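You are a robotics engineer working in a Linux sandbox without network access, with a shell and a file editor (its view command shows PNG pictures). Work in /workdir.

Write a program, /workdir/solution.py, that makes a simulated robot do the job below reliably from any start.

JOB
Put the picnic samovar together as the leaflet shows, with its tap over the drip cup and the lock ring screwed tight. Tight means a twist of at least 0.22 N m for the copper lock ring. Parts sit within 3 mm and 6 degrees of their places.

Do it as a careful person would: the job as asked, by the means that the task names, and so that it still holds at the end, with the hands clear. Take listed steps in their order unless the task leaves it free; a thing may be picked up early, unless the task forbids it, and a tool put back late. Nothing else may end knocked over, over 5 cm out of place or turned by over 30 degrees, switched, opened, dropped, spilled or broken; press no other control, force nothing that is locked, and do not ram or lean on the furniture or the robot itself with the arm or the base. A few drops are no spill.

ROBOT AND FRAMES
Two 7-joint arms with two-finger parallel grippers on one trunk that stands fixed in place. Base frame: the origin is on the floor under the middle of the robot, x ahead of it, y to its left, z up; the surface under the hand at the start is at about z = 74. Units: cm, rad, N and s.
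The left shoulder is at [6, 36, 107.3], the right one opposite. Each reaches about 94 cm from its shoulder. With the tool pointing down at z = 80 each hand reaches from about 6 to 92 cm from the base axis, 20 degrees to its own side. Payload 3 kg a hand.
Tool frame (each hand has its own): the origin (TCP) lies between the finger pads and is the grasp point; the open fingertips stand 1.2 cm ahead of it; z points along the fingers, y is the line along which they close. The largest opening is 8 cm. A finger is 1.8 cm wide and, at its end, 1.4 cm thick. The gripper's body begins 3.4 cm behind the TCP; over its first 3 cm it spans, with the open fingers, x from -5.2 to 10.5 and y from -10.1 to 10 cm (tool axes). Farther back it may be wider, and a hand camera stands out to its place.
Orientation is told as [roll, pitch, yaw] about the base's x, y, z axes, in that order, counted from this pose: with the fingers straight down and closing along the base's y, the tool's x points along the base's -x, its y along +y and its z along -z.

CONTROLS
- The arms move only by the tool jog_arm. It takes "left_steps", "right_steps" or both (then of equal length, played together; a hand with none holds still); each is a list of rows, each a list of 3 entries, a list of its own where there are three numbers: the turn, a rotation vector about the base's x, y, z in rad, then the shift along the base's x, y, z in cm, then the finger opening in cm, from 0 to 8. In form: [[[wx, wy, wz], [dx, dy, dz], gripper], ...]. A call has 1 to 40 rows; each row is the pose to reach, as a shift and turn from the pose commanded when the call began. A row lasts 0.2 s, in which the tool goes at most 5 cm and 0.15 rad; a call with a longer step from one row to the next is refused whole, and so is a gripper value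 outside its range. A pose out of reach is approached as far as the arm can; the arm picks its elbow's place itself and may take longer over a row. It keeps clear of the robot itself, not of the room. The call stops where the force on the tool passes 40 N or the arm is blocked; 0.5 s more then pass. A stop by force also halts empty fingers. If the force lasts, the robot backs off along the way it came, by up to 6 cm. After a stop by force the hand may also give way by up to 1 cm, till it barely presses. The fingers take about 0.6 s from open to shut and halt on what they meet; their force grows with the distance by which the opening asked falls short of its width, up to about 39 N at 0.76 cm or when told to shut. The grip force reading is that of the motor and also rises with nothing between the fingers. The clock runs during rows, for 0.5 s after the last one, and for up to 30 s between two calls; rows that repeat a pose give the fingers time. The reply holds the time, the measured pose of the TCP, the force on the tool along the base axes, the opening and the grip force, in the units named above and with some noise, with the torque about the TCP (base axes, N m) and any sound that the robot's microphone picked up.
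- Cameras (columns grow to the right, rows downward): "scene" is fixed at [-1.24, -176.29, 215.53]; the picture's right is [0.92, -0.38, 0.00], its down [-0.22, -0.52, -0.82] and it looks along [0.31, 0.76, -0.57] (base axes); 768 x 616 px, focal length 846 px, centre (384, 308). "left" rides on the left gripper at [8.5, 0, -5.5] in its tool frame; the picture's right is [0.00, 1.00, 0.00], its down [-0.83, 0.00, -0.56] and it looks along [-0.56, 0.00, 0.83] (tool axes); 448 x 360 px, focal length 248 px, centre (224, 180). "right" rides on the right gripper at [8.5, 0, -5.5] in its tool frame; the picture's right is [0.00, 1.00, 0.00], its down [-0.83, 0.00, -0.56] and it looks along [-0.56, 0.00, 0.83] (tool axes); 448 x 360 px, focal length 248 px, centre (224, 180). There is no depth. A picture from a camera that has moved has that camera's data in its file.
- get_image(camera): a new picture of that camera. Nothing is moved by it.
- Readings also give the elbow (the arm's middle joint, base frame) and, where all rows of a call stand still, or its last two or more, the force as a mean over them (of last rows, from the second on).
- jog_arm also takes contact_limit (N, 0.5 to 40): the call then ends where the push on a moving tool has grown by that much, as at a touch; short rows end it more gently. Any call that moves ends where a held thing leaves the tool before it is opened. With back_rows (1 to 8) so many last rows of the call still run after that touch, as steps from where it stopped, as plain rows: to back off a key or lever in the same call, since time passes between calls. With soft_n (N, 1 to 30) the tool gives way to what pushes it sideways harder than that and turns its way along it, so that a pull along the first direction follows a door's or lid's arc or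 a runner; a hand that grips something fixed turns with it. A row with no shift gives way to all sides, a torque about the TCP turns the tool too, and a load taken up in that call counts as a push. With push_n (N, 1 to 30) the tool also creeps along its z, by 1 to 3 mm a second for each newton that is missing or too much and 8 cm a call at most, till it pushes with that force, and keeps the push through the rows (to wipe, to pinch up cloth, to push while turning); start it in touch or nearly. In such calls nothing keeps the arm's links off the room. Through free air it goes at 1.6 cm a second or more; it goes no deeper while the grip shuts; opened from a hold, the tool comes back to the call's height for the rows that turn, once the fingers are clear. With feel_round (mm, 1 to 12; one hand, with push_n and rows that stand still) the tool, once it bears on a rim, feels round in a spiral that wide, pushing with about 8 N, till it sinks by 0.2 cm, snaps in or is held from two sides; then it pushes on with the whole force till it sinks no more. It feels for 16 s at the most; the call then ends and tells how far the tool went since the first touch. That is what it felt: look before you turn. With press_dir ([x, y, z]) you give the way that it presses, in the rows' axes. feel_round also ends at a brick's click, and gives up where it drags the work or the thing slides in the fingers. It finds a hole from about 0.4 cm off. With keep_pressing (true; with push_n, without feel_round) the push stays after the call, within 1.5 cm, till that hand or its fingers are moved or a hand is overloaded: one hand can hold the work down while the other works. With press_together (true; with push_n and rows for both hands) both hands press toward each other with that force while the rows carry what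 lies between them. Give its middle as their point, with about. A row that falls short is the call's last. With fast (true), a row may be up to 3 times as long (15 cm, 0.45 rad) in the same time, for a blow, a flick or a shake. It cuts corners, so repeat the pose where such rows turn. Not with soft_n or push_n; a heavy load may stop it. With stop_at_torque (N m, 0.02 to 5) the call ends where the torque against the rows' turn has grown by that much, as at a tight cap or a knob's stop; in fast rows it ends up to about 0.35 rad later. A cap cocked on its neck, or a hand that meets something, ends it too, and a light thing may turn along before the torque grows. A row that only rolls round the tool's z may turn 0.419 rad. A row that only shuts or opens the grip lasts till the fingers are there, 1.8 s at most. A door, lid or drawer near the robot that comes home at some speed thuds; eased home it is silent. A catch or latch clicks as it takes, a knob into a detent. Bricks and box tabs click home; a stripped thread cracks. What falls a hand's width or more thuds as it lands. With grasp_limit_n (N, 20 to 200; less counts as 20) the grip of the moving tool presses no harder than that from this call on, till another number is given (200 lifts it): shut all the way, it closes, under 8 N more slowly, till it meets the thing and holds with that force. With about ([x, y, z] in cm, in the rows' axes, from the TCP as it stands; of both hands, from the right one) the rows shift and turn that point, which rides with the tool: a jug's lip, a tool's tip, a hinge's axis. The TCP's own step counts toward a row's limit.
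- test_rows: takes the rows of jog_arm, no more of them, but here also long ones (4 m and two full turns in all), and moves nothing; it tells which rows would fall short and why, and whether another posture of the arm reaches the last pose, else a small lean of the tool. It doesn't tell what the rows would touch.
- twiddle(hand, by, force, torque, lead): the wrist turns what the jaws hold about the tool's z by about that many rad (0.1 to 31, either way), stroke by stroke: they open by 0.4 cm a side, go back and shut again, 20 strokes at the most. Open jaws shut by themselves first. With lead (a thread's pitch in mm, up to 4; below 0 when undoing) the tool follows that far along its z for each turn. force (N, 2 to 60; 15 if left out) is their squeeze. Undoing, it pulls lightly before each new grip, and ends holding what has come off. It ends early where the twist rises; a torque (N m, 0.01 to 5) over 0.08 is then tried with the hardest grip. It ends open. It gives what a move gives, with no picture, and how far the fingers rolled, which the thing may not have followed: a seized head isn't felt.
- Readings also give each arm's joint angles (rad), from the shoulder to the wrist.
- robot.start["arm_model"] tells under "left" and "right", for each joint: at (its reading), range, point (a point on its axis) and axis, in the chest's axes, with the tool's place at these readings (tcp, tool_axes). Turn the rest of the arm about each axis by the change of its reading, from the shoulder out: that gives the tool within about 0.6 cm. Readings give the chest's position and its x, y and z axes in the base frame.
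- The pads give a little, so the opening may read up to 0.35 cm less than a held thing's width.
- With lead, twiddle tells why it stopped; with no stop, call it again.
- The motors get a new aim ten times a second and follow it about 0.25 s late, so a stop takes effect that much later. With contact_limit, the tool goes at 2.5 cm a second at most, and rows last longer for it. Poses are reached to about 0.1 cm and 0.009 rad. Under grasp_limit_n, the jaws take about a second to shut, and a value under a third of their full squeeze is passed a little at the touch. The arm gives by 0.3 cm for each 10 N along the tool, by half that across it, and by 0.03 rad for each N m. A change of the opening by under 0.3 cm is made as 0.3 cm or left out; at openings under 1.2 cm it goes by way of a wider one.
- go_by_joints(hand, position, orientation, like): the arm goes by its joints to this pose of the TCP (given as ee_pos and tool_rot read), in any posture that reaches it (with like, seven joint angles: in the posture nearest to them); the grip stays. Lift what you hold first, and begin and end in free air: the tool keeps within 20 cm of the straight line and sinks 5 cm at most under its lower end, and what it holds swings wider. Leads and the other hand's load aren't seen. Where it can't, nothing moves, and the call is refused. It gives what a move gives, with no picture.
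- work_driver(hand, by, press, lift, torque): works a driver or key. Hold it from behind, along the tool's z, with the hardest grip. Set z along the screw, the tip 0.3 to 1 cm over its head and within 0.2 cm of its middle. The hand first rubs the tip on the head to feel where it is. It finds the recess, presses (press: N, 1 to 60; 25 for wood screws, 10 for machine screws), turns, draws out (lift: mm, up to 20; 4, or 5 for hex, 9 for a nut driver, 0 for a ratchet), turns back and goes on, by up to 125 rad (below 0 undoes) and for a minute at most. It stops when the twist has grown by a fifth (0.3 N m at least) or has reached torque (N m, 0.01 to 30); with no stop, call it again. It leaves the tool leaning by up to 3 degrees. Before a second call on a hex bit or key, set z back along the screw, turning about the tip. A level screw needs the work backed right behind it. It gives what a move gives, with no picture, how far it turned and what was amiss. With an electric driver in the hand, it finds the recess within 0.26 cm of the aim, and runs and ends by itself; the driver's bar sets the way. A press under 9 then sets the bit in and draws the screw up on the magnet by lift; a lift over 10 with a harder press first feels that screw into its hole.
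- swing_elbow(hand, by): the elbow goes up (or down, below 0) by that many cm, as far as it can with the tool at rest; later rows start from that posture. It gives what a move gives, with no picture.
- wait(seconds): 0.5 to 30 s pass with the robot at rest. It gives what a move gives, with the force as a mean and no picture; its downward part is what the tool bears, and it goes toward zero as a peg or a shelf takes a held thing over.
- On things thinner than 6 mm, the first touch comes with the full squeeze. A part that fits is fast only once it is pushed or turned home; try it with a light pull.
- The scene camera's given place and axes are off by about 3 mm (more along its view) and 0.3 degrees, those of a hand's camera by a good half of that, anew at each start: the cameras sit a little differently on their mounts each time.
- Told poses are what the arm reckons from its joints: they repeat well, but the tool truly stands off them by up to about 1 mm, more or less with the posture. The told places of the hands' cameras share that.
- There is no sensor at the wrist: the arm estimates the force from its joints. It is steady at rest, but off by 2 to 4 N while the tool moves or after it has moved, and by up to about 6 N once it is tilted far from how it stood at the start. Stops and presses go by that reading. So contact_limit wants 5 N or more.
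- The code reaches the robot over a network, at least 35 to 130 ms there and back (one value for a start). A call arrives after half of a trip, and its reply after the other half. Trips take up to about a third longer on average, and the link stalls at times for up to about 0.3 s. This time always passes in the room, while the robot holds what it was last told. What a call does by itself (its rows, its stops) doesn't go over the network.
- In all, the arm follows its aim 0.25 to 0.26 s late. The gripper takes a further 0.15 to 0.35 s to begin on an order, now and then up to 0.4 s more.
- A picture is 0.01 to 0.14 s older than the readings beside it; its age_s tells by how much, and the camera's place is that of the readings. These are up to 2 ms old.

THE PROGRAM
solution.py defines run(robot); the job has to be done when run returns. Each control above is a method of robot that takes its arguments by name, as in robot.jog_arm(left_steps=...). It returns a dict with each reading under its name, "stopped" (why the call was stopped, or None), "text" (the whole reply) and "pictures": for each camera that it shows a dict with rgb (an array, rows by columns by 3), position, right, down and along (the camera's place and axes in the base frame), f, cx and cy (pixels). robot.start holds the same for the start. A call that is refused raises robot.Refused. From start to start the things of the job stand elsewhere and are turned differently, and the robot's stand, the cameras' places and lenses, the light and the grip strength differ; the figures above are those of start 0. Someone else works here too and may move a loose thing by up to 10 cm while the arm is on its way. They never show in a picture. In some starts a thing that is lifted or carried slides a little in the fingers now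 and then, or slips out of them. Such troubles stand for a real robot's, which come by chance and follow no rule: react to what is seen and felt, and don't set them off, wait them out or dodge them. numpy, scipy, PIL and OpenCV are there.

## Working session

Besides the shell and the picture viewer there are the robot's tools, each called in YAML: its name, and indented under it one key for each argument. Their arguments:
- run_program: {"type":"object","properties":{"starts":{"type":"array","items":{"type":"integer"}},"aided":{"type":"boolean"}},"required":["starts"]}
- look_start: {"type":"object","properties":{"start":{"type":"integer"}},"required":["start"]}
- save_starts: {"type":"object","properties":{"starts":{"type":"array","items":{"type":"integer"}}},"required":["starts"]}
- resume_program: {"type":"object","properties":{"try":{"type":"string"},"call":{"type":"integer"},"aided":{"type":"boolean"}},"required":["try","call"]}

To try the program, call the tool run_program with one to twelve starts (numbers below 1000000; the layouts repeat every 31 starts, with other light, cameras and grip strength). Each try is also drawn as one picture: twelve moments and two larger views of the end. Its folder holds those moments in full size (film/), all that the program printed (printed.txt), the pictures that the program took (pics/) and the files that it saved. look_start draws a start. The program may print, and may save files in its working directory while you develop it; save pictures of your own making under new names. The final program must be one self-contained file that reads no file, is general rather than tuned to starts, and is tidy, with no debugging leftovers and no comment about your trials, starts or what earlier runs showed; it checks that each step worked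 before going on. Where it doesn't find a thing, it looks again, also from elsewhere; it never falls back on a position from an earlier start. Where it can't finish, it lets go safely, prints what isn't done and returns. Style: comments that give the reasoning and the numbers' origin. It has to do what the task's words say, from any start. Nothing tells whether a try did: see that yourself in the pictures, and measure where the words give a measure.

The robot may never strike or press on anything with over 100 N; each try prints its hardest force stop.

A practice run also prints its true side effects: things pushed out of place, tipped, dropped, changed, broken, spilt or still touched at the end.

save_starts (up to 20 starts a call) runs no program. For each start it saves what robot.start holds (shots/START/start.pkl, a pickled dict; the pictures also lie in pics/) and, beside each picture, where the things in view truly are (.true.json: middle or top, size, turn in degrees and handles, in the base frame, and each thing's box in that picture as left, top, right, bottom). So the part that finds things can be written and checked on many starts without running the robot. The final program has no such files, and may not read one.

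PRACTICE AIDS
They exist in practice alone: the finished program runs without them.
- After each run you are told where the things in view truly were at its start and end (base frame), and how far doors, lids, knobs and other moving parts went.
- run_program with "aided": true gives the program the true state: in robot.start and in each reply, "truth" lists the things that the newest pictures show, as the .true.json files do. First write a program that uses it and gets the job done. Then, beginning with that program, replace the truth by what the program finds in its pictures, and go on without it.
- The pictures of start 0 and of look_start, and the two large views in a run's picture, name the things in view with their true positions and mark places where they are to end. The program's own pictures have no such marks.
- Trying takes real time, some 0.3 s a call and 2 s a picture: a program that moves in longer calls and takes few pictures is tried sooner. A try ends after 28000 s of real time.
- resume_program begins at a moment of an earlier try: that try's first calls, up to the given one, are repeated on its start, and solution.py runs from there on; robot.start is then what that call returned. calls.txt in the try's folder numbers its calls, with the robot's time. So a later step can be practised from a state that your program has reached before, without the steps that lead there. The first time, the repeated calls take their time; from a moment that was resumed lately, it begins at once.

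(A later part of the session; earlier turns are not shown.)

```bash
        cost, arm, holder, handle = table.plan_twist(self.arms)
        if cost == np.inf:
            raise Mishap("the hands have no room to turn the lock ring")
        self.park(arm)
        try:
            self.hold_tank(holder, handle)
            self.screw(arm, holder)
        finally:
            self.free_tank(holder)
        if self.misfit("ring", arm.look(), table.poses["tank"] @ frame(UP * RING_TIGHT))[0] > 0.3:
            raise Mishap("the lock ring has not come down on the lid")
        if self.misfit("tank", self.front_view(arm))[2] > 1.5 * ASKEW:
            raise Mishap("the tap has turned away from the cup")

    def square_key(self):
        """The turning of the ring shakes the key, which sits loosely in the tap."""
        plan = self.table.plan("key", self.table.poses["key"], self.arms)
        if not plan.arm:
            raise Mishap("neither hand can get over the key")
        self.hover("key", plan)
        self.inspect("key", plan.arm)

    # ------------------------------------------------------------ the whole

    def free_hands(self):
        """Sets down what a hand still holds; where that fails, the hand lowers it where it is."""
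        for arm in self.arms:
            try:
                if arm.held and arm.width > 0.15:
                    self.put_back(arm)
            except Mishap:
                if arm.held and arm.width > 0.15:
                    arm.held = None
                    with contextlib.suppress(Mishap):
                        arm.feel(at_height(arm.pose, TABLE))
                    arm.fingers_to(min(arm.width + 2, 8))
            arm.held = None

    def persist(self, name, step):
        """Does a step; after a mishap it frees the hands, looks round and tries again."""
        for tries_left in range(5, -1, -1):
            try:
                if tries_left < 5 or name not in self.table.poses:
                    self.survey(name)
                return step()
            except Mishap as mishap:
                print(f"{mishap}; {'trying again' if tries_left else 'giving up'}")
                self.free_hands()
                if not tries_left:
                    raise

    def run(self):
        for name in PARTS:
            self.persist(name, functools.partial(self.assemble, name))
            if name == "ring":
                self.persist(name, self.tighten)
                self.persist("key", self.square_key)


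def run(robot):
    job = Job(robot)
    try:
        job.run()
    except (Mishap, robot.Refused) as trouble:
        print("Not done:", trouble)
    for arm in job.arms:
        job.park(arm)
E
python3 - <<'E'
def sub(f,a,b):
    s=open(f).read(); assert s.count(a)==1,(f,a,s.count(a)); open(f,'w').write(s.replace(a,b))
J='/workdir/src/g_job.py'
sub(J,'''            seat = table.seat(name)
            plan = self.take(name, seat)
            plan.arm.lift()
            self.put(plan.arm, inverse(table.poses[PARTS[name].on] @ frame(PARTS[name].seat)) @ seat @ plan.spin
                     if False else upright(0, 0, 0, heading_of(seat @ plan.spin) - heading_of(table.poses[PARTS[name].on])))
            self.let_go(plan.arm, seat[2, 3])
''','''            plan = self.take(name, table.seat(name))
            plan.arm.lift()
            self.put(plan.arm, plan.spin)
            self.let_go(plan.arm, table.seat(name)[2, 3])
''')
sub(J,'''                table.poses[name] = shifted(table.poses[name], UP * 0.0)
''','')
sub(J,'seat = table.seat(name) if seat is None else seat','seat = table.nearest_seat(name) if seat is None else seat')
sub(J,'heading_of(table.seat(name)))\n                arm.move(square','heading_of(table.nearest_seat(name)))\n                arm.move(square')
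sub('/workdir/src/f_table.py','''    def seat(self, name):
        """Where the part belongs; of the turns that change nothing, the one nearest to how it stands."""
        part = PARTS[name]
        seat = self.poses[part.on] @ frame(part.seat)
        askew = wrap(heading_of(self.poses.get(name, seat)) - heading_of(seat) - part.alike)
        return seat @ upright(0, 0, 0, part.alike[np.abs(askew).argmin()])
''','''    def seat(self, name):
        return self.poses[PARTS[name].on] @ frame(PARTS[name].seat)

    def nearest_seat(self, name):
        """The seat, at that one of the turns that change nothing which is nearest to how the part stands."""
        alike = PARTS[name].alike
        askew = wrap(heading_of(self.poses[name]) - heading_of(self.seat(name)) - alike)
        return self.seat(name) @ upright(0, 0, 0, alike[np.abs(askew).argmin()])
''')
A='/workdir/src/e_arm.py'
sub(A,'''        self.mounts = []
''','''        self.source = None  # the part's pose and the tool's when it was taken, and the opening round it
        self.mounts = []
''')
sub(A,'''    def fingers_to(self''','''    def lift(self):
        """Raises the held part slowly by 2 cm, out of whatever it stands in."""
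        self.move(self.within_reach(shifted(self.pose, UP * 2.0)), step=0.7, rest=0)

    def fingers_to(self''')
sub('/workdir/src/a_head.py','import copy\n','import contextlib\nimport copy\n')
T='/workdir/dev/tail.py'
sub(T,'"survey pick put let_go put_back hold_tank free_tank tighten park".split()','"survey grasp put let_go put_back hold_tank free_tank tighten shift square_key".split()')
sub(T,'f"{a[0]} {r[1]:.2f} {np.degrees(r[2]):.1f}"','f"{a[0]} {r[0]:.2f} tilt {np.degrees(r[1]):.1f} askew {np.degrees(r[2]):.1f}"')
sub(T,'''def _myplan(self, name, seat, arms):
    r = _plan(self, name, seat, arms)''','''def _myplan(self, name, seat, arms, **k):
    r = _plan(self, name, seat, arms, **k)''')
sub(T,'spin {heading_of(r[3]):.2f}")','spin {heading_of(r.spin):.2f} {k}")')
sub(T,'_wrap(Table, "site"','_wrap(Table, "aside", lambda a, r: r[0] + _p(r[1]))\n_wrap(Table, "site"')
sub(T,'''_plan = Table.plan''','''_watch = Job.watch
def _mywatch(self, view):
    _QUIET[0] += 1; _WATCH[:] = [1]
    try: _watch(self, view)
    finally: _QUIET[0] -= 1; _log("    watch", *_WATCH[1:]); _WATCH[:] = []
Job.watch = _mywatch
_plan = Table.plan''')
sub(T,'''    if not _QUIET[0]:
        n = next''','''    if _WATCH and seen.share > 0.5: _WATCH.append(f"{next(n for n, s in SHAPES.items() if s is shape)}:{seen.support:.2f}/{seen.share:.1f}")
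    if not _QUIET[0]:
        n = next''')
sub(T,'_QUIET = [0]','_QUIET = [0]; _WATCH = []')
E
sh dev/build.sh
cat > dev/taside.py <<'E'
from sv import *
S=pickle.load(open('runs/015_start1/shots.pkl','rb')); s=S[-1]
class R:
    def __init__(s,st): s.start=st
job=Job(R(load(1)[0])); T=job.table; T.poses=s['poses']; T.trays=s['trays']; T.stands=s['stands']; T.seated=s['seated']
t=time.time(); print(T.plan('drawer',T.seat('drawer'),job.arms).cost,T.plan('drawer',T.seat('drawer'),job.arms,True).cost,time.time()-t)
o,sp=T.aside('drawer',T.seat('drawer'),job.arms); print(o,sp[:3,3],T.poses[o][:3,3],time.time()-t)
print(T.plan('key',T.poses['key'],job.arms)[::2])
E
python3 dev/taside.py
```

```text
inf inf 0.0035037994384765625Traceback (most recent call last):
  File "/workdir/dev/taside.py", line 7, in <module>
    o,sp=T.aside('drawer',T.seat('drawer'),job.arms); print(o,sp[:3,3],T.poses[o][:3,3],time.time()-t)
         ~~~~~~~^^^^^^^^^^^^^^^^^^^^^^^^^^^^^^^^^^^^
  File "/workdir/dev/core.py", line 1055, in aside
    raise Mishap(f"neither hand can take the {name} where it lies")
core.Mishap: neither hand can take the drawer where it lies
```

```bash
cd /workdir && wc -l src/*.py && cat src/f_table.py
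```

```text
   12 src/a_head.py
  296 src/b_geom.py
  105 src/c_parts.py
  308 src/d_sight.py
  111 src/e_arm.py
  236 src/f_table.py
  467 src/g_job.py
 1535 total
# ---------------------------------------------------------------- the table

LEANS = (0, -0.1, -0.2, -0.3, -0.45, -0.6, 0.15)  # rad; leaning ahead adds about 3 cm of reach for each 0.2
TABLE, TRAY_FLOOR = 74.0, 0.6  # the top's height as the task gives it; a tray's floor above that

# grasp: the tool's pose against the part. spin: the part's turn in its seat.
Plan = collections.namedtuple("Plan", "cost arm grasp opening spin")
NO_PLAN = Plan(np.inf, None, None, None, None)


def skin_of(things, spacing):
    return np.concatenate([carry(pose, shape.skin(spacing)[0]) for shape, pose in things])


def distances(points, things):
    """How far each point is from the things, told up to 3 cm."""
    least = np.full(len(points), 3.0)
    for shape, pose in things:
        near = np.linalg.norm(points - carry(pose, shape.middle), axis=1) < shape.radius + 3
        if near.any():
            least[near] = np.minimum(least[near], shape.distance(carry(inverse(pose), points[near])))
    return least


def clearance(points, things):
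    return distances(points, things).min()


def headroom(name):
    """How far the tool rises from a grasp till its fingertips, 1.2 cm ahead, are over the part."""
    return SHAPES[name].top - PARTS[name].hold[2] + 1.2


def bears(lower, upper):
    return upper is not None and (upper == lower or bears(lower, PARTS[upper].on))


class Table:
    """What stands on the table, as last seen."""
    MARGIN = 2.5  # cm kept on the way: sight from afar is good to 1 cm, and the arm cuts corners by as much

    def __init__(self):
        self.trays, self.stands = [], []
        self.poses = {}   # of the parts that no hand holds
        self.seated = []  # the parts of the samovar so far

    def things(self, *without):
        return ([(TRAY, pose) for pose in self.trays] + [(STAND, pose) for pose in self.stands]
                + [(SHAPES[name], pose) for name, pose in self.poses.items() if name not in without])

    def loose(self):
        return [name for name in self.poses if name not in self.seated]

    def imagine(self, without=(), **poses):
        """A copy of the table with some parts gone or elsewhere."""
        table = copy.copy(self)
        table.poses = {name: pose for name, pose in {**self.poses, **poses}.items() if name not in without}
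        return table

    def level(self, points):
        """The height of the ground at the points."""
        on_tray = np.zeros(len(points), bool)
        for pose in self.trays:
            on_tray |= (np.abs(carry(inverse(pose), points)[:, :2]) < TRAY_HALF).all(1)
        return TABLE + TRAY_FLOOR * on_tray

    def grounded(self, name, pose):
        """The pose, raised or lowered till the part bears on the ground."""
        points = skin_of([(SHAPES[name], pose)], 0.5)
        return shifted(pose, UP * (self.level(points) - points[:, 2]).max())

    def taken(self, name, pose):
        """Whether the part would pass through another one there, more than by a touch."""
        parts = [(SHAPES[other], self.poses[other]) for other in self.poses if other != name]
        return (distances(skin_of([(SHAPES[name], pose)], 0.5), parts) < 0.05).mean() > 0.04

    def span(self):
        """From where to where along x the top is known to be free: as far as the trays show, and 2 cm more."""
        ends = [carry(pose, (*(TRAY_HALF * corner), 0))[0] for pose in self.trays
                for corner in itertools.product((-1, 1), repeat=2)]
        return min(ends) - 2, max(ends) + 2

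    def relief(self):
        """A function that tells, for points, the height that clears everything near them."""
        origin, cell = np.array([0, -100]), 0.5
        heights = np.full((260, 400), TABLE, np.float32)

        def cells(points):
            return tuple(np.clip((points[:, :2] - origin) / cell, 0, np.array(heights.shape) - 1).astype(int).T)

        for thing in self.things():
            points = skin_of([thing], 0.5)
            np.maximum.at(heights, cells(points), points[:, 2])
        across = int(2 * self.MARGIN / cell) + 1
        heights = cv2.dilate(heights, cv2.getStructuringElement(cv2.MORPH_ELLIPSE, (across, across)))
        return lambda points: heights[cells(points)] + self.MARGIN

    def seat(self, name):
        return self.poses[PARTS[name].on] @ frame(PARTS[name].seat)

    def nearest_seat(self, name):
        """The seat, at that one of the turns that change nothing which is nearest to how the part stands."""
        alike = PARTS[name].alike
        askew = wrap(heading_of(self.poses[name]) - heading_of(self.seat(name)) - alike)
        return self.seat(name) @ upright(0, 0, 0, alike[np.abs(askew).argmin()])

    def samovar(self):
        """The parts put together so far as one shape, in the foot's frame."""
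        back = inverse(self.poses["foot"])
        return Shape.joined([(SHAPES[name], back @ self.poses[name]) for name in self.seated])

    def set(self, name, pose):
        """Notes a part's pose. In the samovar all parts shift with it, and those that it bears turn with it."""
        if name in self.seated:
            old = self.poses[name]
            for other in self.seated:
                self.poses[other] = (pose @ inverse(old) @ self.poses[other] if bears(name, other)
                                     else shifted(self.poses[other], pose[:3, 3] - old[:3, 3]))
        self.poses[name] = pose

    def awkwardness(self, arm, tool, opening, things, rise):
        """How ill the pose suits the arm, which has to rise that far from it; infinite where it can't be taken."""
        twist = abs(arm.angles(tool)[0] - arm.bearing(tool))
        spare = min(arm.spare(tool), arm.spare(shifted(tool, UP * rise)))
        if twist > arm.TWIST or spare < 0.4:
            return np.inf
        tips = skin_of(fingers(tool, opening), 0.4)
        body = np.r_[skin_of([(PALM, tool)], 0.8), arm.forearm(tool)]
        # The fingers have to pass close by; the rest of the hand is less well known, and kept farther off.
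        gaps = np.array([clearance(tips, things), clearance(body, things), body[:, 2].min() - TABLE])
        if (gaps < [0.0, 0.35, 1.0]).any():
            return np.inf
        beyond = body[body[:, 2] < TABLE + 25, 0].max(initial=0) - self.span()[1]  # the leaflet stands there
        return (3 * (np.maximum([1.0, 2.0, 2.0] - gaps, 0) ** 2).sum() + 0.3 * max(0, 3 - spare) ** 2
                + 0.4 * twist ** 2 + 0.2 * max(0, beyond) ** 2)

    def plan(self, name, goal, arms, cramped=False):
        """The least awkward way to move a part to the goal.

        Where it is cramped, the fingers open less and take the part higher up, over a tray's rim."""
        part, pose, others = PARTS[name], self.poses[name], self.things(name)
        stops = [goal] if part.entry[2] else [goal, goal @ frame(part.entry)]
        opening, best = min(part.opening, part.width + 0.9) if cramped else part.opening, NO_PLAN
        for lean, cant, arm in itertools.product(LEANS, part.cants, arms):
            toll = 4 * abs(lean) + 12 * lean ** 2
            if toll > best.cost:
                continue
            # A lean lowers a corner of the 1.8 cm wide fingertips; the grasp rises by as much.
            rise = 0.9 * abs(np.sin(lean)) - 1.2 * (1 - np.cos(lean)) + 0.6 * (cramped and name == "drawer")
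            grasps = [upright(*(part.hold + UP * rise), yaw) @ frame(axes=turn([cant, 0, 0])) @ tool_at(0, 0, lean)
                      for yaw in part.closing]
            picks = [self.awkwardness(arm, pose @ grasp, opening, self.things(), 3) for grasp in grasps]
            if toll + min(picks) >= best.cost:
                continue
            puts = [sum(self.awkwardness(arm, stop @ grasp, opening, others, part.entry[2] + 3) for stop in stops)
                    for grasp in grasps]
            for (i, one), (j, two) in itertools.product(enumerate(part.closing), repeat=2):
                if toll + picks[i] + puts[j] < best.cost and np.abs(wrap(two - one - part.alike)).min() < 1e-6:
                    best = Plan(toll + picks[i] + puts[j], arm, grasps[i], opening, upright(0, 0, 0, two - one))
        return best

    def plan_twist(self, arms):
        """The least awkward way to turn the ring: its cost, the arm that turns, the arm that holds the
        tank, and that one's pose against the tank, from the side at the handle nearest to it."""
        plans, over_ring = [], tool_at(self.poses["ring"][:3, 3] + PARTS["ring"].hold)
        for (turner, holder), lean in itertools.product((arms, arms[::-1]), (-1.1, -1.0, -0.9)):
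            grasp = tool_at(np.multiply(HANDLE, (1, holder.sign, 1)), -holder.sign * np.pi / 2, lean)
            cost = sum(self.awkwardness(holder, self.poses["tank"] @ grasp @ frame((0, 0, -back)), 8,
                                        self.things("tank"), 0) for back in (0, 6))
            # The turning hand has to point straight down, so it can't lean for more reach.
            spare = turner.spare(over_ring)
            cost += 5 * (lean + 1.1) + (2 * max(0, 2 - spare) ** 2 if spare > 0.3 else np.inf)
            plans.append((cost, turner, holder, grasp))
        return min(plans, key=lambda plan: plan[0])

    def rehearse(self, site, arms):
        """How awkward the steps with little choice of grasp would be with the foot at that site."""
        trial, cost = self.imagine(foot=site), 0
        for name in ("cup", "drawer", "grate", "tank", "key", "lid", "ring"):
            if name in ("drawer", "key") and name in self.loose():
                cost += trial.plan(name, trial.seat(name), arms).cost
            trial.poses[name] = trial.seat(name)
        return cost + trial.plan_twist(arms)[0]

    def site(self, arms):
        """Where the foot is to stand: near where it is, with room for the hands and in reach of both."""
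        foot, others = self.poses["foot"], self.things("foot", *self.seated)
        drawer = frame(np.add(PARTS["drawer"].seat, PARTS["drawer"].entry))
        room = skin_of([(SHAPES["foot"], np.eye(4)), (SHAPES["drawer"], drawer)], 0.7)
        front = min(self.span()[0], carry(foot, room)[:, 0].min())
        sites = []
        for dx, dy, swing in itertools.product(*(np.arange(-n, n + 1) * step for n, step in ((12, 1.5), (12, 1.5), (4, 0.12)))):
            site = upright(foot[0, 3] + dx, foot[1, 3] + dy, TABLE, heading_of(foot) + swing)
            spare = min(arm.spare(tool_at(site[:3, 3] + 22 * UP)) for arm in arms)
            cost = 0.5 * np.hypot(dx, dy) + 4 * abs(swing) + 5 * bool(dx or dy or swing)
            sites.append((cost + max(0, 1 - spare) ** 2 + 15 * max(0, abs(heading_of(site)) - 0.25), site))
        rehearsed = []
        for cost, site in sorted(sites, key=lambda entry: entry[0]):
            points = carry(site, room)
            if points[:, 0].min() >= front - 1e-6 and clearance(points, others) > 1.3:
                rehearsed.append((cost + self.rehearse(site, arms), site))
                if sum(entry[0] < np.inf for entry in rehearsed) == 20 or len(rehearsed) == 300:
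                    break
        cost, site = min(rehearsed, key=lambda entry: entry[0], default=(np.inf, None))
        if cost == np.inf:
            raise Mishap("there is no free place for the foot")
        return site

    def aside(self, name, goal, arms):
        """A loose part that keeps the hands from moving this one, and a free spot for it."""
        movable = [other for other in self.loose() if other not in (name, "key")]  # the key needs its stand
        # The large parts are left standing where that will do.
        gone = set(movable)
        for other in sorted(movable, key=lambda other: -SHAPES[other].radius):
            if self.imagine(gone - {other}).plan(name, goal, arms).arm:
                gone.remove(other)
        if self.imagine(gone).plan(name, goal, arms).arm:
            for other in sorted(gone, key=lambda other: SHAPES[other].radius):
                for spot in itertools.islice(self.spots(other), 40):
                    if (self.plan(other, spot, arms, cramped=True).arm
                            and self.imagine(gone - {other}, **{other: spot}).plan(name, goal, arms).arm):
                        return other, spot
        raise Mishap(f"neither hand can take the {name} where it lies")

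    def spots(self, name):
        """Places on a tray's floor with room for the fingers all round the part, the nearest first."""
        pose, shape = self.poses[name], SHAPES[name]
        parts = [thing for thing in self.things(name) if thing[0] is not TRAY]
        grid = np.array([(x, y, TRAY_FLOOR) for x in np.arange(-12, 13, 2) for y in np.arange(-10, 11, 2)])
        places = [(tray, place) for tray in self.trays for place in carry(tray, grid)]
        for tray, place in sorted(places, key=lambda entry: np.linalg.norm(entry[1] - pose[:3, 3])):
            points = skin_of([(shape, frame(place, pose[:3, :3]))], 0.7)
            if (np.abs(carry(inverse(tray), points)[:, :2]) < TRAY_HALF - 1.5).all() and clearance(points, parts) > 2.5:
                yield frame(place, pose[:3, :3])
```

```bash
cd /workdir && cat src/g_job.py
```

```text
# ---------------------------------------------------------------- the job

SURE, DOUBTFUL = 0.42, 0.3  # supports: a part's true outline gets 0.5 to 0.9, a wrong one about CHANCE
# Places of the TCP, 30 cm over the table. The first three show all of it; the others look behind things.
LOOKOUTS = [(60, -32), (60, 30), (60, 1), (64, -52), (64, 52), (70, -16), (70, 16), (50, -12), (50, 12)]
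TWIST = 0.35  # N m: well over the 0.22 asked for, and under what the pads can pass on without slipping
ASKEW = np.radians(2.5)  # a part turned by more is set right, which leaves room for the error of sight


class Job:
    def __init__(self, robot):
        self.robot, self.table = robot, Table()
        self.arms = [Arm(robot, side) for side in ("left", "right")]
        self.site = None  # where the foot was last found to stand well

    # ------------------------------------------------------------ getting about

    def travel(self, arm, goal, opening=None):
        """Straight up, across and straight down; a load is kept low and rises only where it has to."""
        start, end = arm.angles(arm.pose, arm.twist), arm.angles(goal)
        distance = max(np.linalg.norm((goal - arm.pose)[:2, 3]), 12 * np.abs(end - start).max())
        shares = np.linspace(0, 1, int(distance) + 2)
        way = [tool_at(arm.pose[:3, 3] + s * (goal - arm.pose)[:3, 3], *(start + s * (end - start))) for s in shares]
        body = carry(inverse(arm.pose), skin_of(arm.things() + fingers(arm.pose, opening or arm.width), 1.0))
        relief, slope = self.table.relief(), 1.5 if arm.held else 0.3

        def lowest(pose):
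            points = np.r_[carry(pose, body), arm.forearm(pose)]
            return pose[2, 3] + (relief(points) - points[:, 2]).max()

        for _ in range(2):  # drawing a pose within reach may bring it over other things
            needs = np.array([lowest(pose) for pose in way])
            needs[[0, -1]] = np.maximum(needs[[0, -1]], [arm.pose[2, 3], goal[2, 3]])
            heights = (needs - slope * distance * np.abs(shares[:, None] - shares)).max(1)
            way = [arm.within_reach(at_height(pose, z)) for pose, z in zip(way, heights)]
        if way[0][2, 3] > arm.pose[2, 3] + 0.5:
            arm.move(way[0], step=2.0 if arm.held else 3.0, rest=0)
        arm.move(*way[1:], opening=opening, step=3.0 if arm.held else 4.0, rest=0)
        arm.move(goal, step=2.0)

    def park(self, arm):
        """Takes a hand back to its own side, off the table."""
        place = tool_at((46, 40 * arm.sign, TABLE + 31))
        if np.linalg.norm((place - arm.pose)[:3, 3]) > 3:
            self.travel(arm, place)

    def other(self, arm):
        return self.arms[arm is self.arms[0]]

    def hover(self, name, plan):
        """Brings the open fingers 5 cm over a part, the other hand being out of the way."""
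        self.park(self.other(plan.arm))
        place = shifted(self.table.poses[name] @ plan.grasp, UP * (headroom(name) + 5))
        self.travel(plan.arm, plan.arm.within_reach(place), opening=plan.opening)

    def front_view(self, arm):
        """A view from over the drip cup, which shows the foot, the tank and its tap together."""
        self.park(self.other(arm))
        self.travel(arm, arm.within_reach(self.table.poses["foot"] @ tool_at((-13, 0, 27))), opening=8)
        return arm.look()

    # ------------------------------------------------------------ finding things

    def survey(self, wanted):
        """Looks over the whole table, from more and more places while something is missing."""
        table, views = self.table, []
        for x, y in LOOKOUTS:
            arm = self.arms[y < 0]
            if np.abs(self.other(arm).pose[1, 3] - y) < 45:
                self.park(self.other(arm))
            place = tool_at((x, y, TABLE + 30))
            while clearance(skin_of([(PALM, place), *fingers(place, 8)], 1.0), table.things()) < 2:
                place = shifted(place, (-1, 0, 1))
            self.travel(arm, arm.within_reach(place), opening=8)
            views.append(arm.look())
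            if len(views) >= 3:
                fresh = views if len(views) == 3 else views[-1:]
                self.find_trays(views, fresh)
                if fresh is views:
                    self.confirm(views)
                self.find_parts(views, fresh)
                if len(table.poses) == len(PARTS) and len(table.trays) >= 2:
                    return
        if not table.trays:
            raise Mishap("the trays are nowhere to be seen")
        for name in ("foot", wanted):
            if name not in table.poses:
                raise Mishap(f"the {name} is nowhere to be seen")

    def find_trays(self, views, fresh):
        trays = self.table.trays = self.table.trays * (fresh is not views)
        for view in fresh:
            merit, pose = search(view, TRAY, headings(TRAY, span=np.pi), lambda points: TABLE, [])
            if merit > SURE and all(np.linalg.norm((pose - tray)[:2, 3]) > 20 for tray in trays):
                trays.append(at_height(fit(views, TRAY, pose, resting(TRAY, pose, 0.4)).pose, TABLE))

    def confirm(self, views):
        """Finds the samovar again, and forgets the loose parts that are not where they were."""
        table = self.table
        if table.seated:
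            shape, pose, others = table.samovar(), table.poses["foot"], table.things(*table.seated)
            seen = fit(views, shape, pose, resting(shape, pose, 0.4), others)
            if seen.support < SURE:
                merit, pose = max((search(view, shape, headings(shape), table.level, []) for view in views),
                                  key=lambda entry: entry[0])
                if merit > seen.support:
                    seen = fit(views, shape, pose, resting(shape, pose, 0.4), others)
            table.set("foot", at_height(seen.pose, TABLE))
        for name in table.loose():
            pose = table.poses.pop(name)
            seen = fit(views, SHAPES[name], pose, resting(SHAPES[name], pose, 0.2), table.things())
            if seen.support > SURE and seen.share > 0.3:
                table.poses[name] = at_height(seen.pose, pose[2, 3])

    def find_parts(self, views, fresh):
        """Searches the fresh views for the missing parts, and judges what it finds by all views."""
        table = self.table
        # The large parts come first, so that their edges can't be taken for the small ones'.
        for names in (("foot", "tank", "lid", "pot"), PARTS, PARTS):
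            found = []
            for name, view in itertools.product([name for name in names if name not in table.poses], fresh):
                table.stands = table.stands * (name != "key")
                shape = KEY_IN_STAND if name == "key" else SHAPES[name]
                rests = headings(shape, span=np.pi if name == "key" else 2 * np.pi)
                merit, pose = search(view, shape, rests, table.level, table.things())
                if merit > SURE:
                    seen = fit(views, shape, pose, resting(shape, pose, 0.2), table.things())
                    found.append((merit + 2 * seen.support, name, table.grounded(name, seen.pose)))
            for _, name, pose in sorted(found, key=lambda entry: -entry[0]):
                if name not in table.poses and not table.taken(name, pose):
                    table.poses[name] = pose
                    table.stands += [pose] * (name == "key")

    def locate(self, name, views, slide, load=()):
        """Measures a standing part anew, near where it was last seen. Its height is known better than seen."""
        shape, pose = SHAPES[name], self.table.poses[name]
        seen = fit(views, shape, pose, resting(shape, pose, slide), [*self.table.things(name), *load])
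        if seen.share > 0.15:  # else it is too well hidden to tell anything
            if seen.support < DOUBTFUL:
                raise Mishap(f"the {name} is not where it was")
            self.table.set(name, at_height(seen.pose, pose[2, 3]))
        return seen

    def recognise(self, name, view):
        """Makes sure from close by of what was seen from afar: which part it is, and which way it faces."""
        table = self.table
        seen, others = self.locate(name, [view], 0.35), table.things(name)
        pose = table.poses[name]
        if name in ("tank", "pot") and name not in table.seated:
            table.poses[name] = at_height(righted(view, SHAPES[name], seen, others).pose, pose[2, 3])
        for rival in LOOKALIKES * (name in LOOKALIKES and name not in table.seated):
            if rival != name and rival not in table.seated:
                better = fit([view], SHAPES[rival], pose, resting(SHAPES[rival], pose, 0.5), others)
                if better.support > seen.support + 0.15:
                    table.poses[rival] = table.grounded(rival, better.pose)
                    del table.poses[name]
                    raise Mishap(f"what was taken for the {name} is the {rival}")

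    def watch(self, view):
        """Makes sure that no part in plain sight has been moved, so that no hand runs into it."""
        for name in {"foot", *self.table.loose()}:
            shape, pose = SHAPES[name], self.table.poses[name]
            seen = fit([view], shape, pose, resting(shape, pose, 0.25), self.table.things(name))
            if seen.share > 0.7 and seen.support < CHANCE:
                raise Mishap(f"the {name} is not where it was")

    def locate_held(self, arm, view):
        """Measures the held part anew. Between the pads it mostly slides along them and tips round their axis."""
        shape, expected = SHAPES[arm.held], arm.pose @ arm.grip
        firm, slid = (fit([view], shape, expected, spread, self.table.things(), about=arm.pose)
                      for spread in ([0.06, 0.04, 0.06, 0.005, 0.01, 0.01],
                                     [0.35, 0.05, 0.45, 0.2 / shape.radius, 0.1, 0.04]))
        # While it sits firmly, its height is known better from where it was taken than by sight.
        seen = firm._replace(pose=at_height(firm.pose, expected[2, 3]))
        if slid.support > firm.support + 0.06 or abs(firm.pose[2, 3] - expected[2, 3]) > 0.25:
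            seen = slid
        if seen.support < DOUBTFUL:
            raise Mishap(f"the {arm.held} has shifted in the fingers")
        arm.grip = inverse(arm.pose) @ seen.pose

    # ------------------------------------------------------------ taking and placing

    def take(self, name, goal):
        """Grasps a part so that it can go to the goal, after moving aside what is in the way."""
        table = self.table
        for _ in range(5):
            plan = table.plan(name, goal, self.arms)
            plan = plan if plan.arm else table.plan(name, goal, self.arms, cramped=True)
            if not plan.arm:
                self.shift(*table.aside(name, goal, self.arms))
                continue
            self.hover(name, plan)
            expected = table.poses[name]
            self.recognise(name, plan.arm.look())
            if apart(SHAPES[name], expected, table.poses[name]) < 1.0:
                self.grasp(name, plan)
                return plan
        raise Mishap(f"the {name} can't be got at")

    def grasp(self, name, plan):
        table, part, arm = self.table, PARTS[name], plan.arm

        def over(height):
            return arm.within_reach(shifted(table.poses[name] @ plan.grasp, UP * height))

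        # Someone may move the part at any time, so it is looked for again just over it and between the fingers.
        for height in (headroom(name) + 0.8, 0):
            if arm.feel(over(height), 8) and arm.pose[2, 3] > over(height + 0.25)[2, 3]:
                raise Mishap(f"the fingers met something over the {name}")
            view = arm.look()
            self.locate(name, [view], 0.1)
        self.watch(view)
        if np.linalg.norm((over(0) - arm.pose)[:3, 3]) > 0.15:
            arm.feel(over(0), 8)
        arm.fingers_to(0)
        if abs(arm.width - part.width) > 0.3:
            arm.fingers_to(plan.opening)
            raise Mishap(f"the fingers missed the {name}")
        pose = table.poses[name]
        arm.held, arm.grip, arm.source = name, inverse(arm.pose) @ pose, (pose, arm.pose, plan.opening)
        arm.grip[1, 3] -= carry(arm.grip, part.hold)[1]  # closing has drawn it to the middle between the pads
        if name not in table.seated:
            del table.poses[name]

    def let_go(self, arm, z):
        """Opens the fingers and draws them up; the part settles upright at that height."""
        name, pose = arm.held, arm.pose @ arm.grip
        self.table.set(name, upright(*pose[:2, 3], z, heading_of(pose)))
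        arm.held = None
        arm.fingers_to(arm.source[2])
        arm.move(shifted(arm.pose, UP * 0.5), arm.within_reach(shifted(arm.pose, UP * (headroom(name) + 4))), step=1.5)

    def set_down(self, arm, tool, z):
        """Lowers the held part with the tool at that pose, till the ground bears it."""
        arm.move(arm.within_reach(shifted(tool, UP * 1.2)), step=0.7)
        arm.feel(arm.within_reach(shifted(tool, UP * -0.6)), 12 if arm.held == "foot" else 6)  # the foot weighs 13 N
        self.let_go(arm, z)

    def shift(self, name, spot):
        """Moves a part to another place on the table."""
        plan = self.take(name, spot)
        arm, tool = plan.arm, spot @ plan.spin @ inverse(plan.arm.grip)
        arm.lift()
        if name == "foot":  # it stays between the trays, and passes over their rims at this height
            arm.move(arm.within_reach(shifted(tool, UP * 2.0)), step=1.0)
        else:
            self.travel(arm, arm.within_reach(shifted(tool, UP * 2.5)))
        self.set_down(arm, tool, spot[2, 3])

    def put_back(self, arm):
        """Sets the held part down where it came from, upright again if the arm can make up for a tip."""
        home, tool, _ = arm.source
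        if self.table.awkwardness(arm, home @ inverse(arm.grip), arm.width, self.table.things(arm.held), 2) < np.inf:
            tool = home @ inverse(arm.grip)
        if arm.held not in self.table.seated:
            self.travel(arm, arm.within_reach(shifted(tool, UP * 2.5)))
        self.set_down(arm, tool, home[2, 3])

    def put(self, arm, spin):
        """Brings the held part into its seat, measuring both anew on the way down."""
        table, name, part = self.table, arm.held, PARTS[arm.held]
        inward, views = -unit(part.entry), []
        # A part that stops on its seat's rim is short by the entry's whole depth; heights are known to 0.15 cm.
        home = np.clip(np.linalg.norm(part.entry) / 3, 0.2, 0.3)
        # The drawer is slid in 0.08 cm over its floor, which is half of its play.
        start, lift = (0.4 * UP, 0 * UP) if part.entry[2] else (0.08 * UP, 0.08 * UP)

        def tool(offset):
            return table.poses[part.on] @ frame(part.seat + offset) @ spin @ inverse(arm.grip)

        def way():
            return table.poses[part.on][:3, :3] @ inward

        def is_home():
            return (tool(0 * UP) - arm.pose)[:3, 3] @ way() < home

        def measure(slide):
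            views.append(arm.look())
            self.locate_held(arm, views[-1])
            self.locate(part.on, views[-2:], slide, [(SHAPES[name], arm.pose @ arm.grip)])

        self.travel(arm, arm.within_reach(tool(part.entry + 3.5 * UP)))
        measure(0.2)
        for attempt in range(3):
            arm.move(tool(part.entry + 0.9 * UP), step=1.0)
            measure(0.08)
            arm.move(tool(part.entry + start), step=0.5)
            for limit in (6, 10):
                arm.feel(tool(0.6 * inward + lift), limit)
                if is_home():
                    return
            if attempt:
                arm.move(arm.pose, rest=3, push_n=10, feel_round=3, press_dir=way().tolist())
                if is_home():
                    return
            arm.move(tool(part.entry + start), step=0.7, rest=0)
        raise Mishap(f"the {name} does not go into its seat")

    # ------------------------------------------------------------ the leaflet's steps

    def misfit(self, name, view, seat=None):
        """How far (cm) and by what tilt (rad) the view shows a part off its seat, and how far it is turned."""
        table, shape = self.table, SHAPES[name]
        self.locate(PARTS[name].on, [view], 0.1)
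        seat = table.nearest_seat(name) if seat is None else seat
        spread = [0.15, 0.15, 0.15, 0.02, 0.02, 1e-4 if shape.round else 0.4 / shape.radius]
        seen = fit([view], shape, seat, spread, table.things(name))
        if seen.support < SURE:
            raise Mishap(f"the {name} is not to be seen in its seat")
        table.poses[name] = upright(*seen.pose[:2, 3], seat[2, 3], heading_of(seen.pose))
        off = inverse(seat) @ seen.pose
        return np.linalg.norm(off[:3, 3]), tilt_of(off), abs(heading_of(off))

    def inspect(self, name, arm):
        """Looks at a part from over it, and turns it in its seat while it is askew."""
        table = self.table
        for turns_left in (2, 1, 0):
            view = self.front_view(arm) if name == "tank" else arm.look()
            distance, tilt, askew = self.misfit(name, view)
            # The task allows 0.3 cm and 6 degrees; a part that sits in its seat has less than half that play.
            if distance > 0.35 or tilt > 0.07:
                raise Mishap(f"the {name} sits {distance:.1f} cm and {np.degrees(tilt):.0f} degrees off its seat")
            if askew < ASKEW or name == "drawer" or (not turns_left and askew < 2 * ASKEW):
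                return
            if turns_left:
                arm = self.take(name, table.poses[name]).arm
                square = upright(*(arm.pose @ arm.grip)[:3, 3], heading_of(table.nearest_seat(name)))
                arm.move(square @ inverse(arm.grip), step=0.5)
                self.let_go(arm, table.seat(name)[2, 3])
        raise Mishap(f"the {name} stays askew")

    def stand_foot(self):
        """Shifts the foot, if it stands where the hands would lack room or reach."""
        table = self.table
        if self.site is None or apart(SHAPES["foot"], self.site, table.poses["foot"]) > 1.5:
            site = table.site(self.arms)
            if apart(SHAPES["foot"], site, table.poses["foot"]) > 0.5:
                self.shift("foot", site)
                arm = min(self.arms, key=lambda arm: np.linalg.norm((arm.pose - site)[:2, 3]))
                self.locate("foot", [self.front_view(arm)], 0.3)
            self.site = table.poses["foot"]

    def assemble(self, name):
        table = self.table
        if "tank" not in table.seated:  # till then the foot can still be taken by its socket
            self.stand_foot()
        if name != "foot":
            plan = self.take(name, table.seat(name))
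            plan.arm.lift()
            self.put(plan.arm, plan.spin)
            self.let_go(plan.arm, table.seat(name)[2, 3])
            self.inspect(name, plan.arm)
        table.seated.append(name)

    def hold_tank(self, arm, grasp):
        """Takes the tank by the handle on this arm's side, and turns its tap squarely over the cup."""
        table = self.table
        self.travel(arm, table.poses["tank"] @ grasp @ frame((0, 0, -6)), opening=8)
        self.locate("tank", [arm.look()], 0.25)
        tool = table.poses["tank"] @ grasp
        arm.move(tool @ frame((0, 0, -3)), step=1.5, rest=0)
        if arm.feel(tool, 8) and np.linalg.norm((tool - arm.pose)[:3, 3]) > 0.6:
            raise Mishap("the fingers met something at the tank's handle")
        arm.fingers_to(HANDLE_LENGTH - 0.36)  # which presses with about 19 N
        if abs(arm.width - HANDLE_LENGTH) > 0.2:
            raise Mishap("the fingers missed the tank's handle")
        square = upright(*table.poses["tank"][:3, 3], heading_of(table.poses["foot"]))
        arm.move(square @ grasp, step=0.3)
        table.set("tank", square)

    def free_tank(self, arm):
        arm.fingers_to(8)
        arm.move(arm.pose @ frame((0, 0, -6)), step=1.5, rest=0)
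        self.park(arm)

    def screw(self, arm, holder):
        """Turns the ring till the twist comes up, and once more with a fresh grip to see that it stays up."""
        table, grasp = self.table, tool_at(PARTS["ring"].hold)

        def over(height):
            return arm.within_reach(shifted(frame(table.poses["ring"][:3, 3]) @ grasp, UP * height))

        self.travel(arm, over(6), opening=7.5)
        try:
            self.locate("ring", [arm.look()], 0.1, holder.things())
            arm.move(over(2), step=1.5)
            arm.feel(over(0), 8)
            stops = 0
            for _ in range(5):  # the thread has 3 turns, which is 19 rad
                reply = arm.read(self.robot.twiddle(hand=arm.side, by=25, force=15, torque=TWIST, lead=RING_PITCH))
                stops = stops + 1 if "rose to the torque" in reply["text"] else 0
                if stops == 2:
                    return
            raise Mishap("the lock ring does not come tight")
        finally:
            arm.move(shifted(arm.pose, UP * 0.5), arm.within_reach(shifted(arm.pose, UP * 6)), opening=7.5, step=1.5)

    def tighten(self):
        """Screws the ring down with one hand, while the other keeps the tank from turning along."""
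        table = self.table
        cost, arm, holder, handle = table.plan_twist(self.arms)
        if cost == np.inf:
            raise Mishap("the hands have no room to turn the lock ring")
        self.park(arm)
        try:
            self.hold_tank(holder, handle)
            self.screw(arm, holder)
        finally:
            self.free_tank(holder)
        if self.misfit("ring", arm.look(), table.poses["tank"] @ frame(UP * RING_TIGHT))[0] > 0.3:
            raise Mishap("the lock ring has not come down on the lid")
        if self.misfit("tank", self.front_view(arm))[2] > 1.5 * ASKEW:
            raise Mishap("the tap has turned away from the cup")

    def square_key(self):
        """The turning of the ring shakes the key, which sits loosely in the tap."""
        plan = self.table.plan("key", self.table.poses["key"], self.arms)
        if not plan.arm:
            raise Mishap("neither hand can get over the key")
        self.hover("key", plan)
        self.inspect("key", plan.arm)

    # ------------------------------------------------------------ the whole

    def free_hands(self):
        """Sets down what a hand still holds; where that fails, the hand lowers it where it is."""
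        for arm in self.arms:
            try:
                if arm.held and arm.width > 0.15:
                    self.put_back(arm)
            except Mishap:
                if arm.held and arm.width > 0.15:
                    arm.held = None
                    with contextlib.suppress(Mishap):
                        arm.feel(at_height(arm.pose, TABLE))
                    arm.fingers_to(min(arm.width + 2, 8))
            arm.held = None

    def persist(self, name, step):
        """Does a step; after a mishap it frees the hands, looks round and tries again."""
        for tries_left in range(5, -1, -1):
            try:
                if tries_left < 5 or name not in self.table.poses:
                    self.survey(name)
                return step()
            except Mishap as mishap:
                print(f"{mishap}; {'trying again' if tries_left else 'giving up'}")
                self.free_hands()
                if not tries_left:
                    raise

    def run(self):
        for name in PARTS:
            self.persist(name, functools.partial(self.assemble, name))
            if name == "ring":
                self.persist(name, self.tighten)
                self.persist("key", self.square_key)


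def run(robot):
    job = Job(robot)
    try:
        job.run()
    except (Mishap, robot.Refused) as trouble:
        print("Not done:", trouble)
    for arm in job.arms:
        job.park(arm)
```

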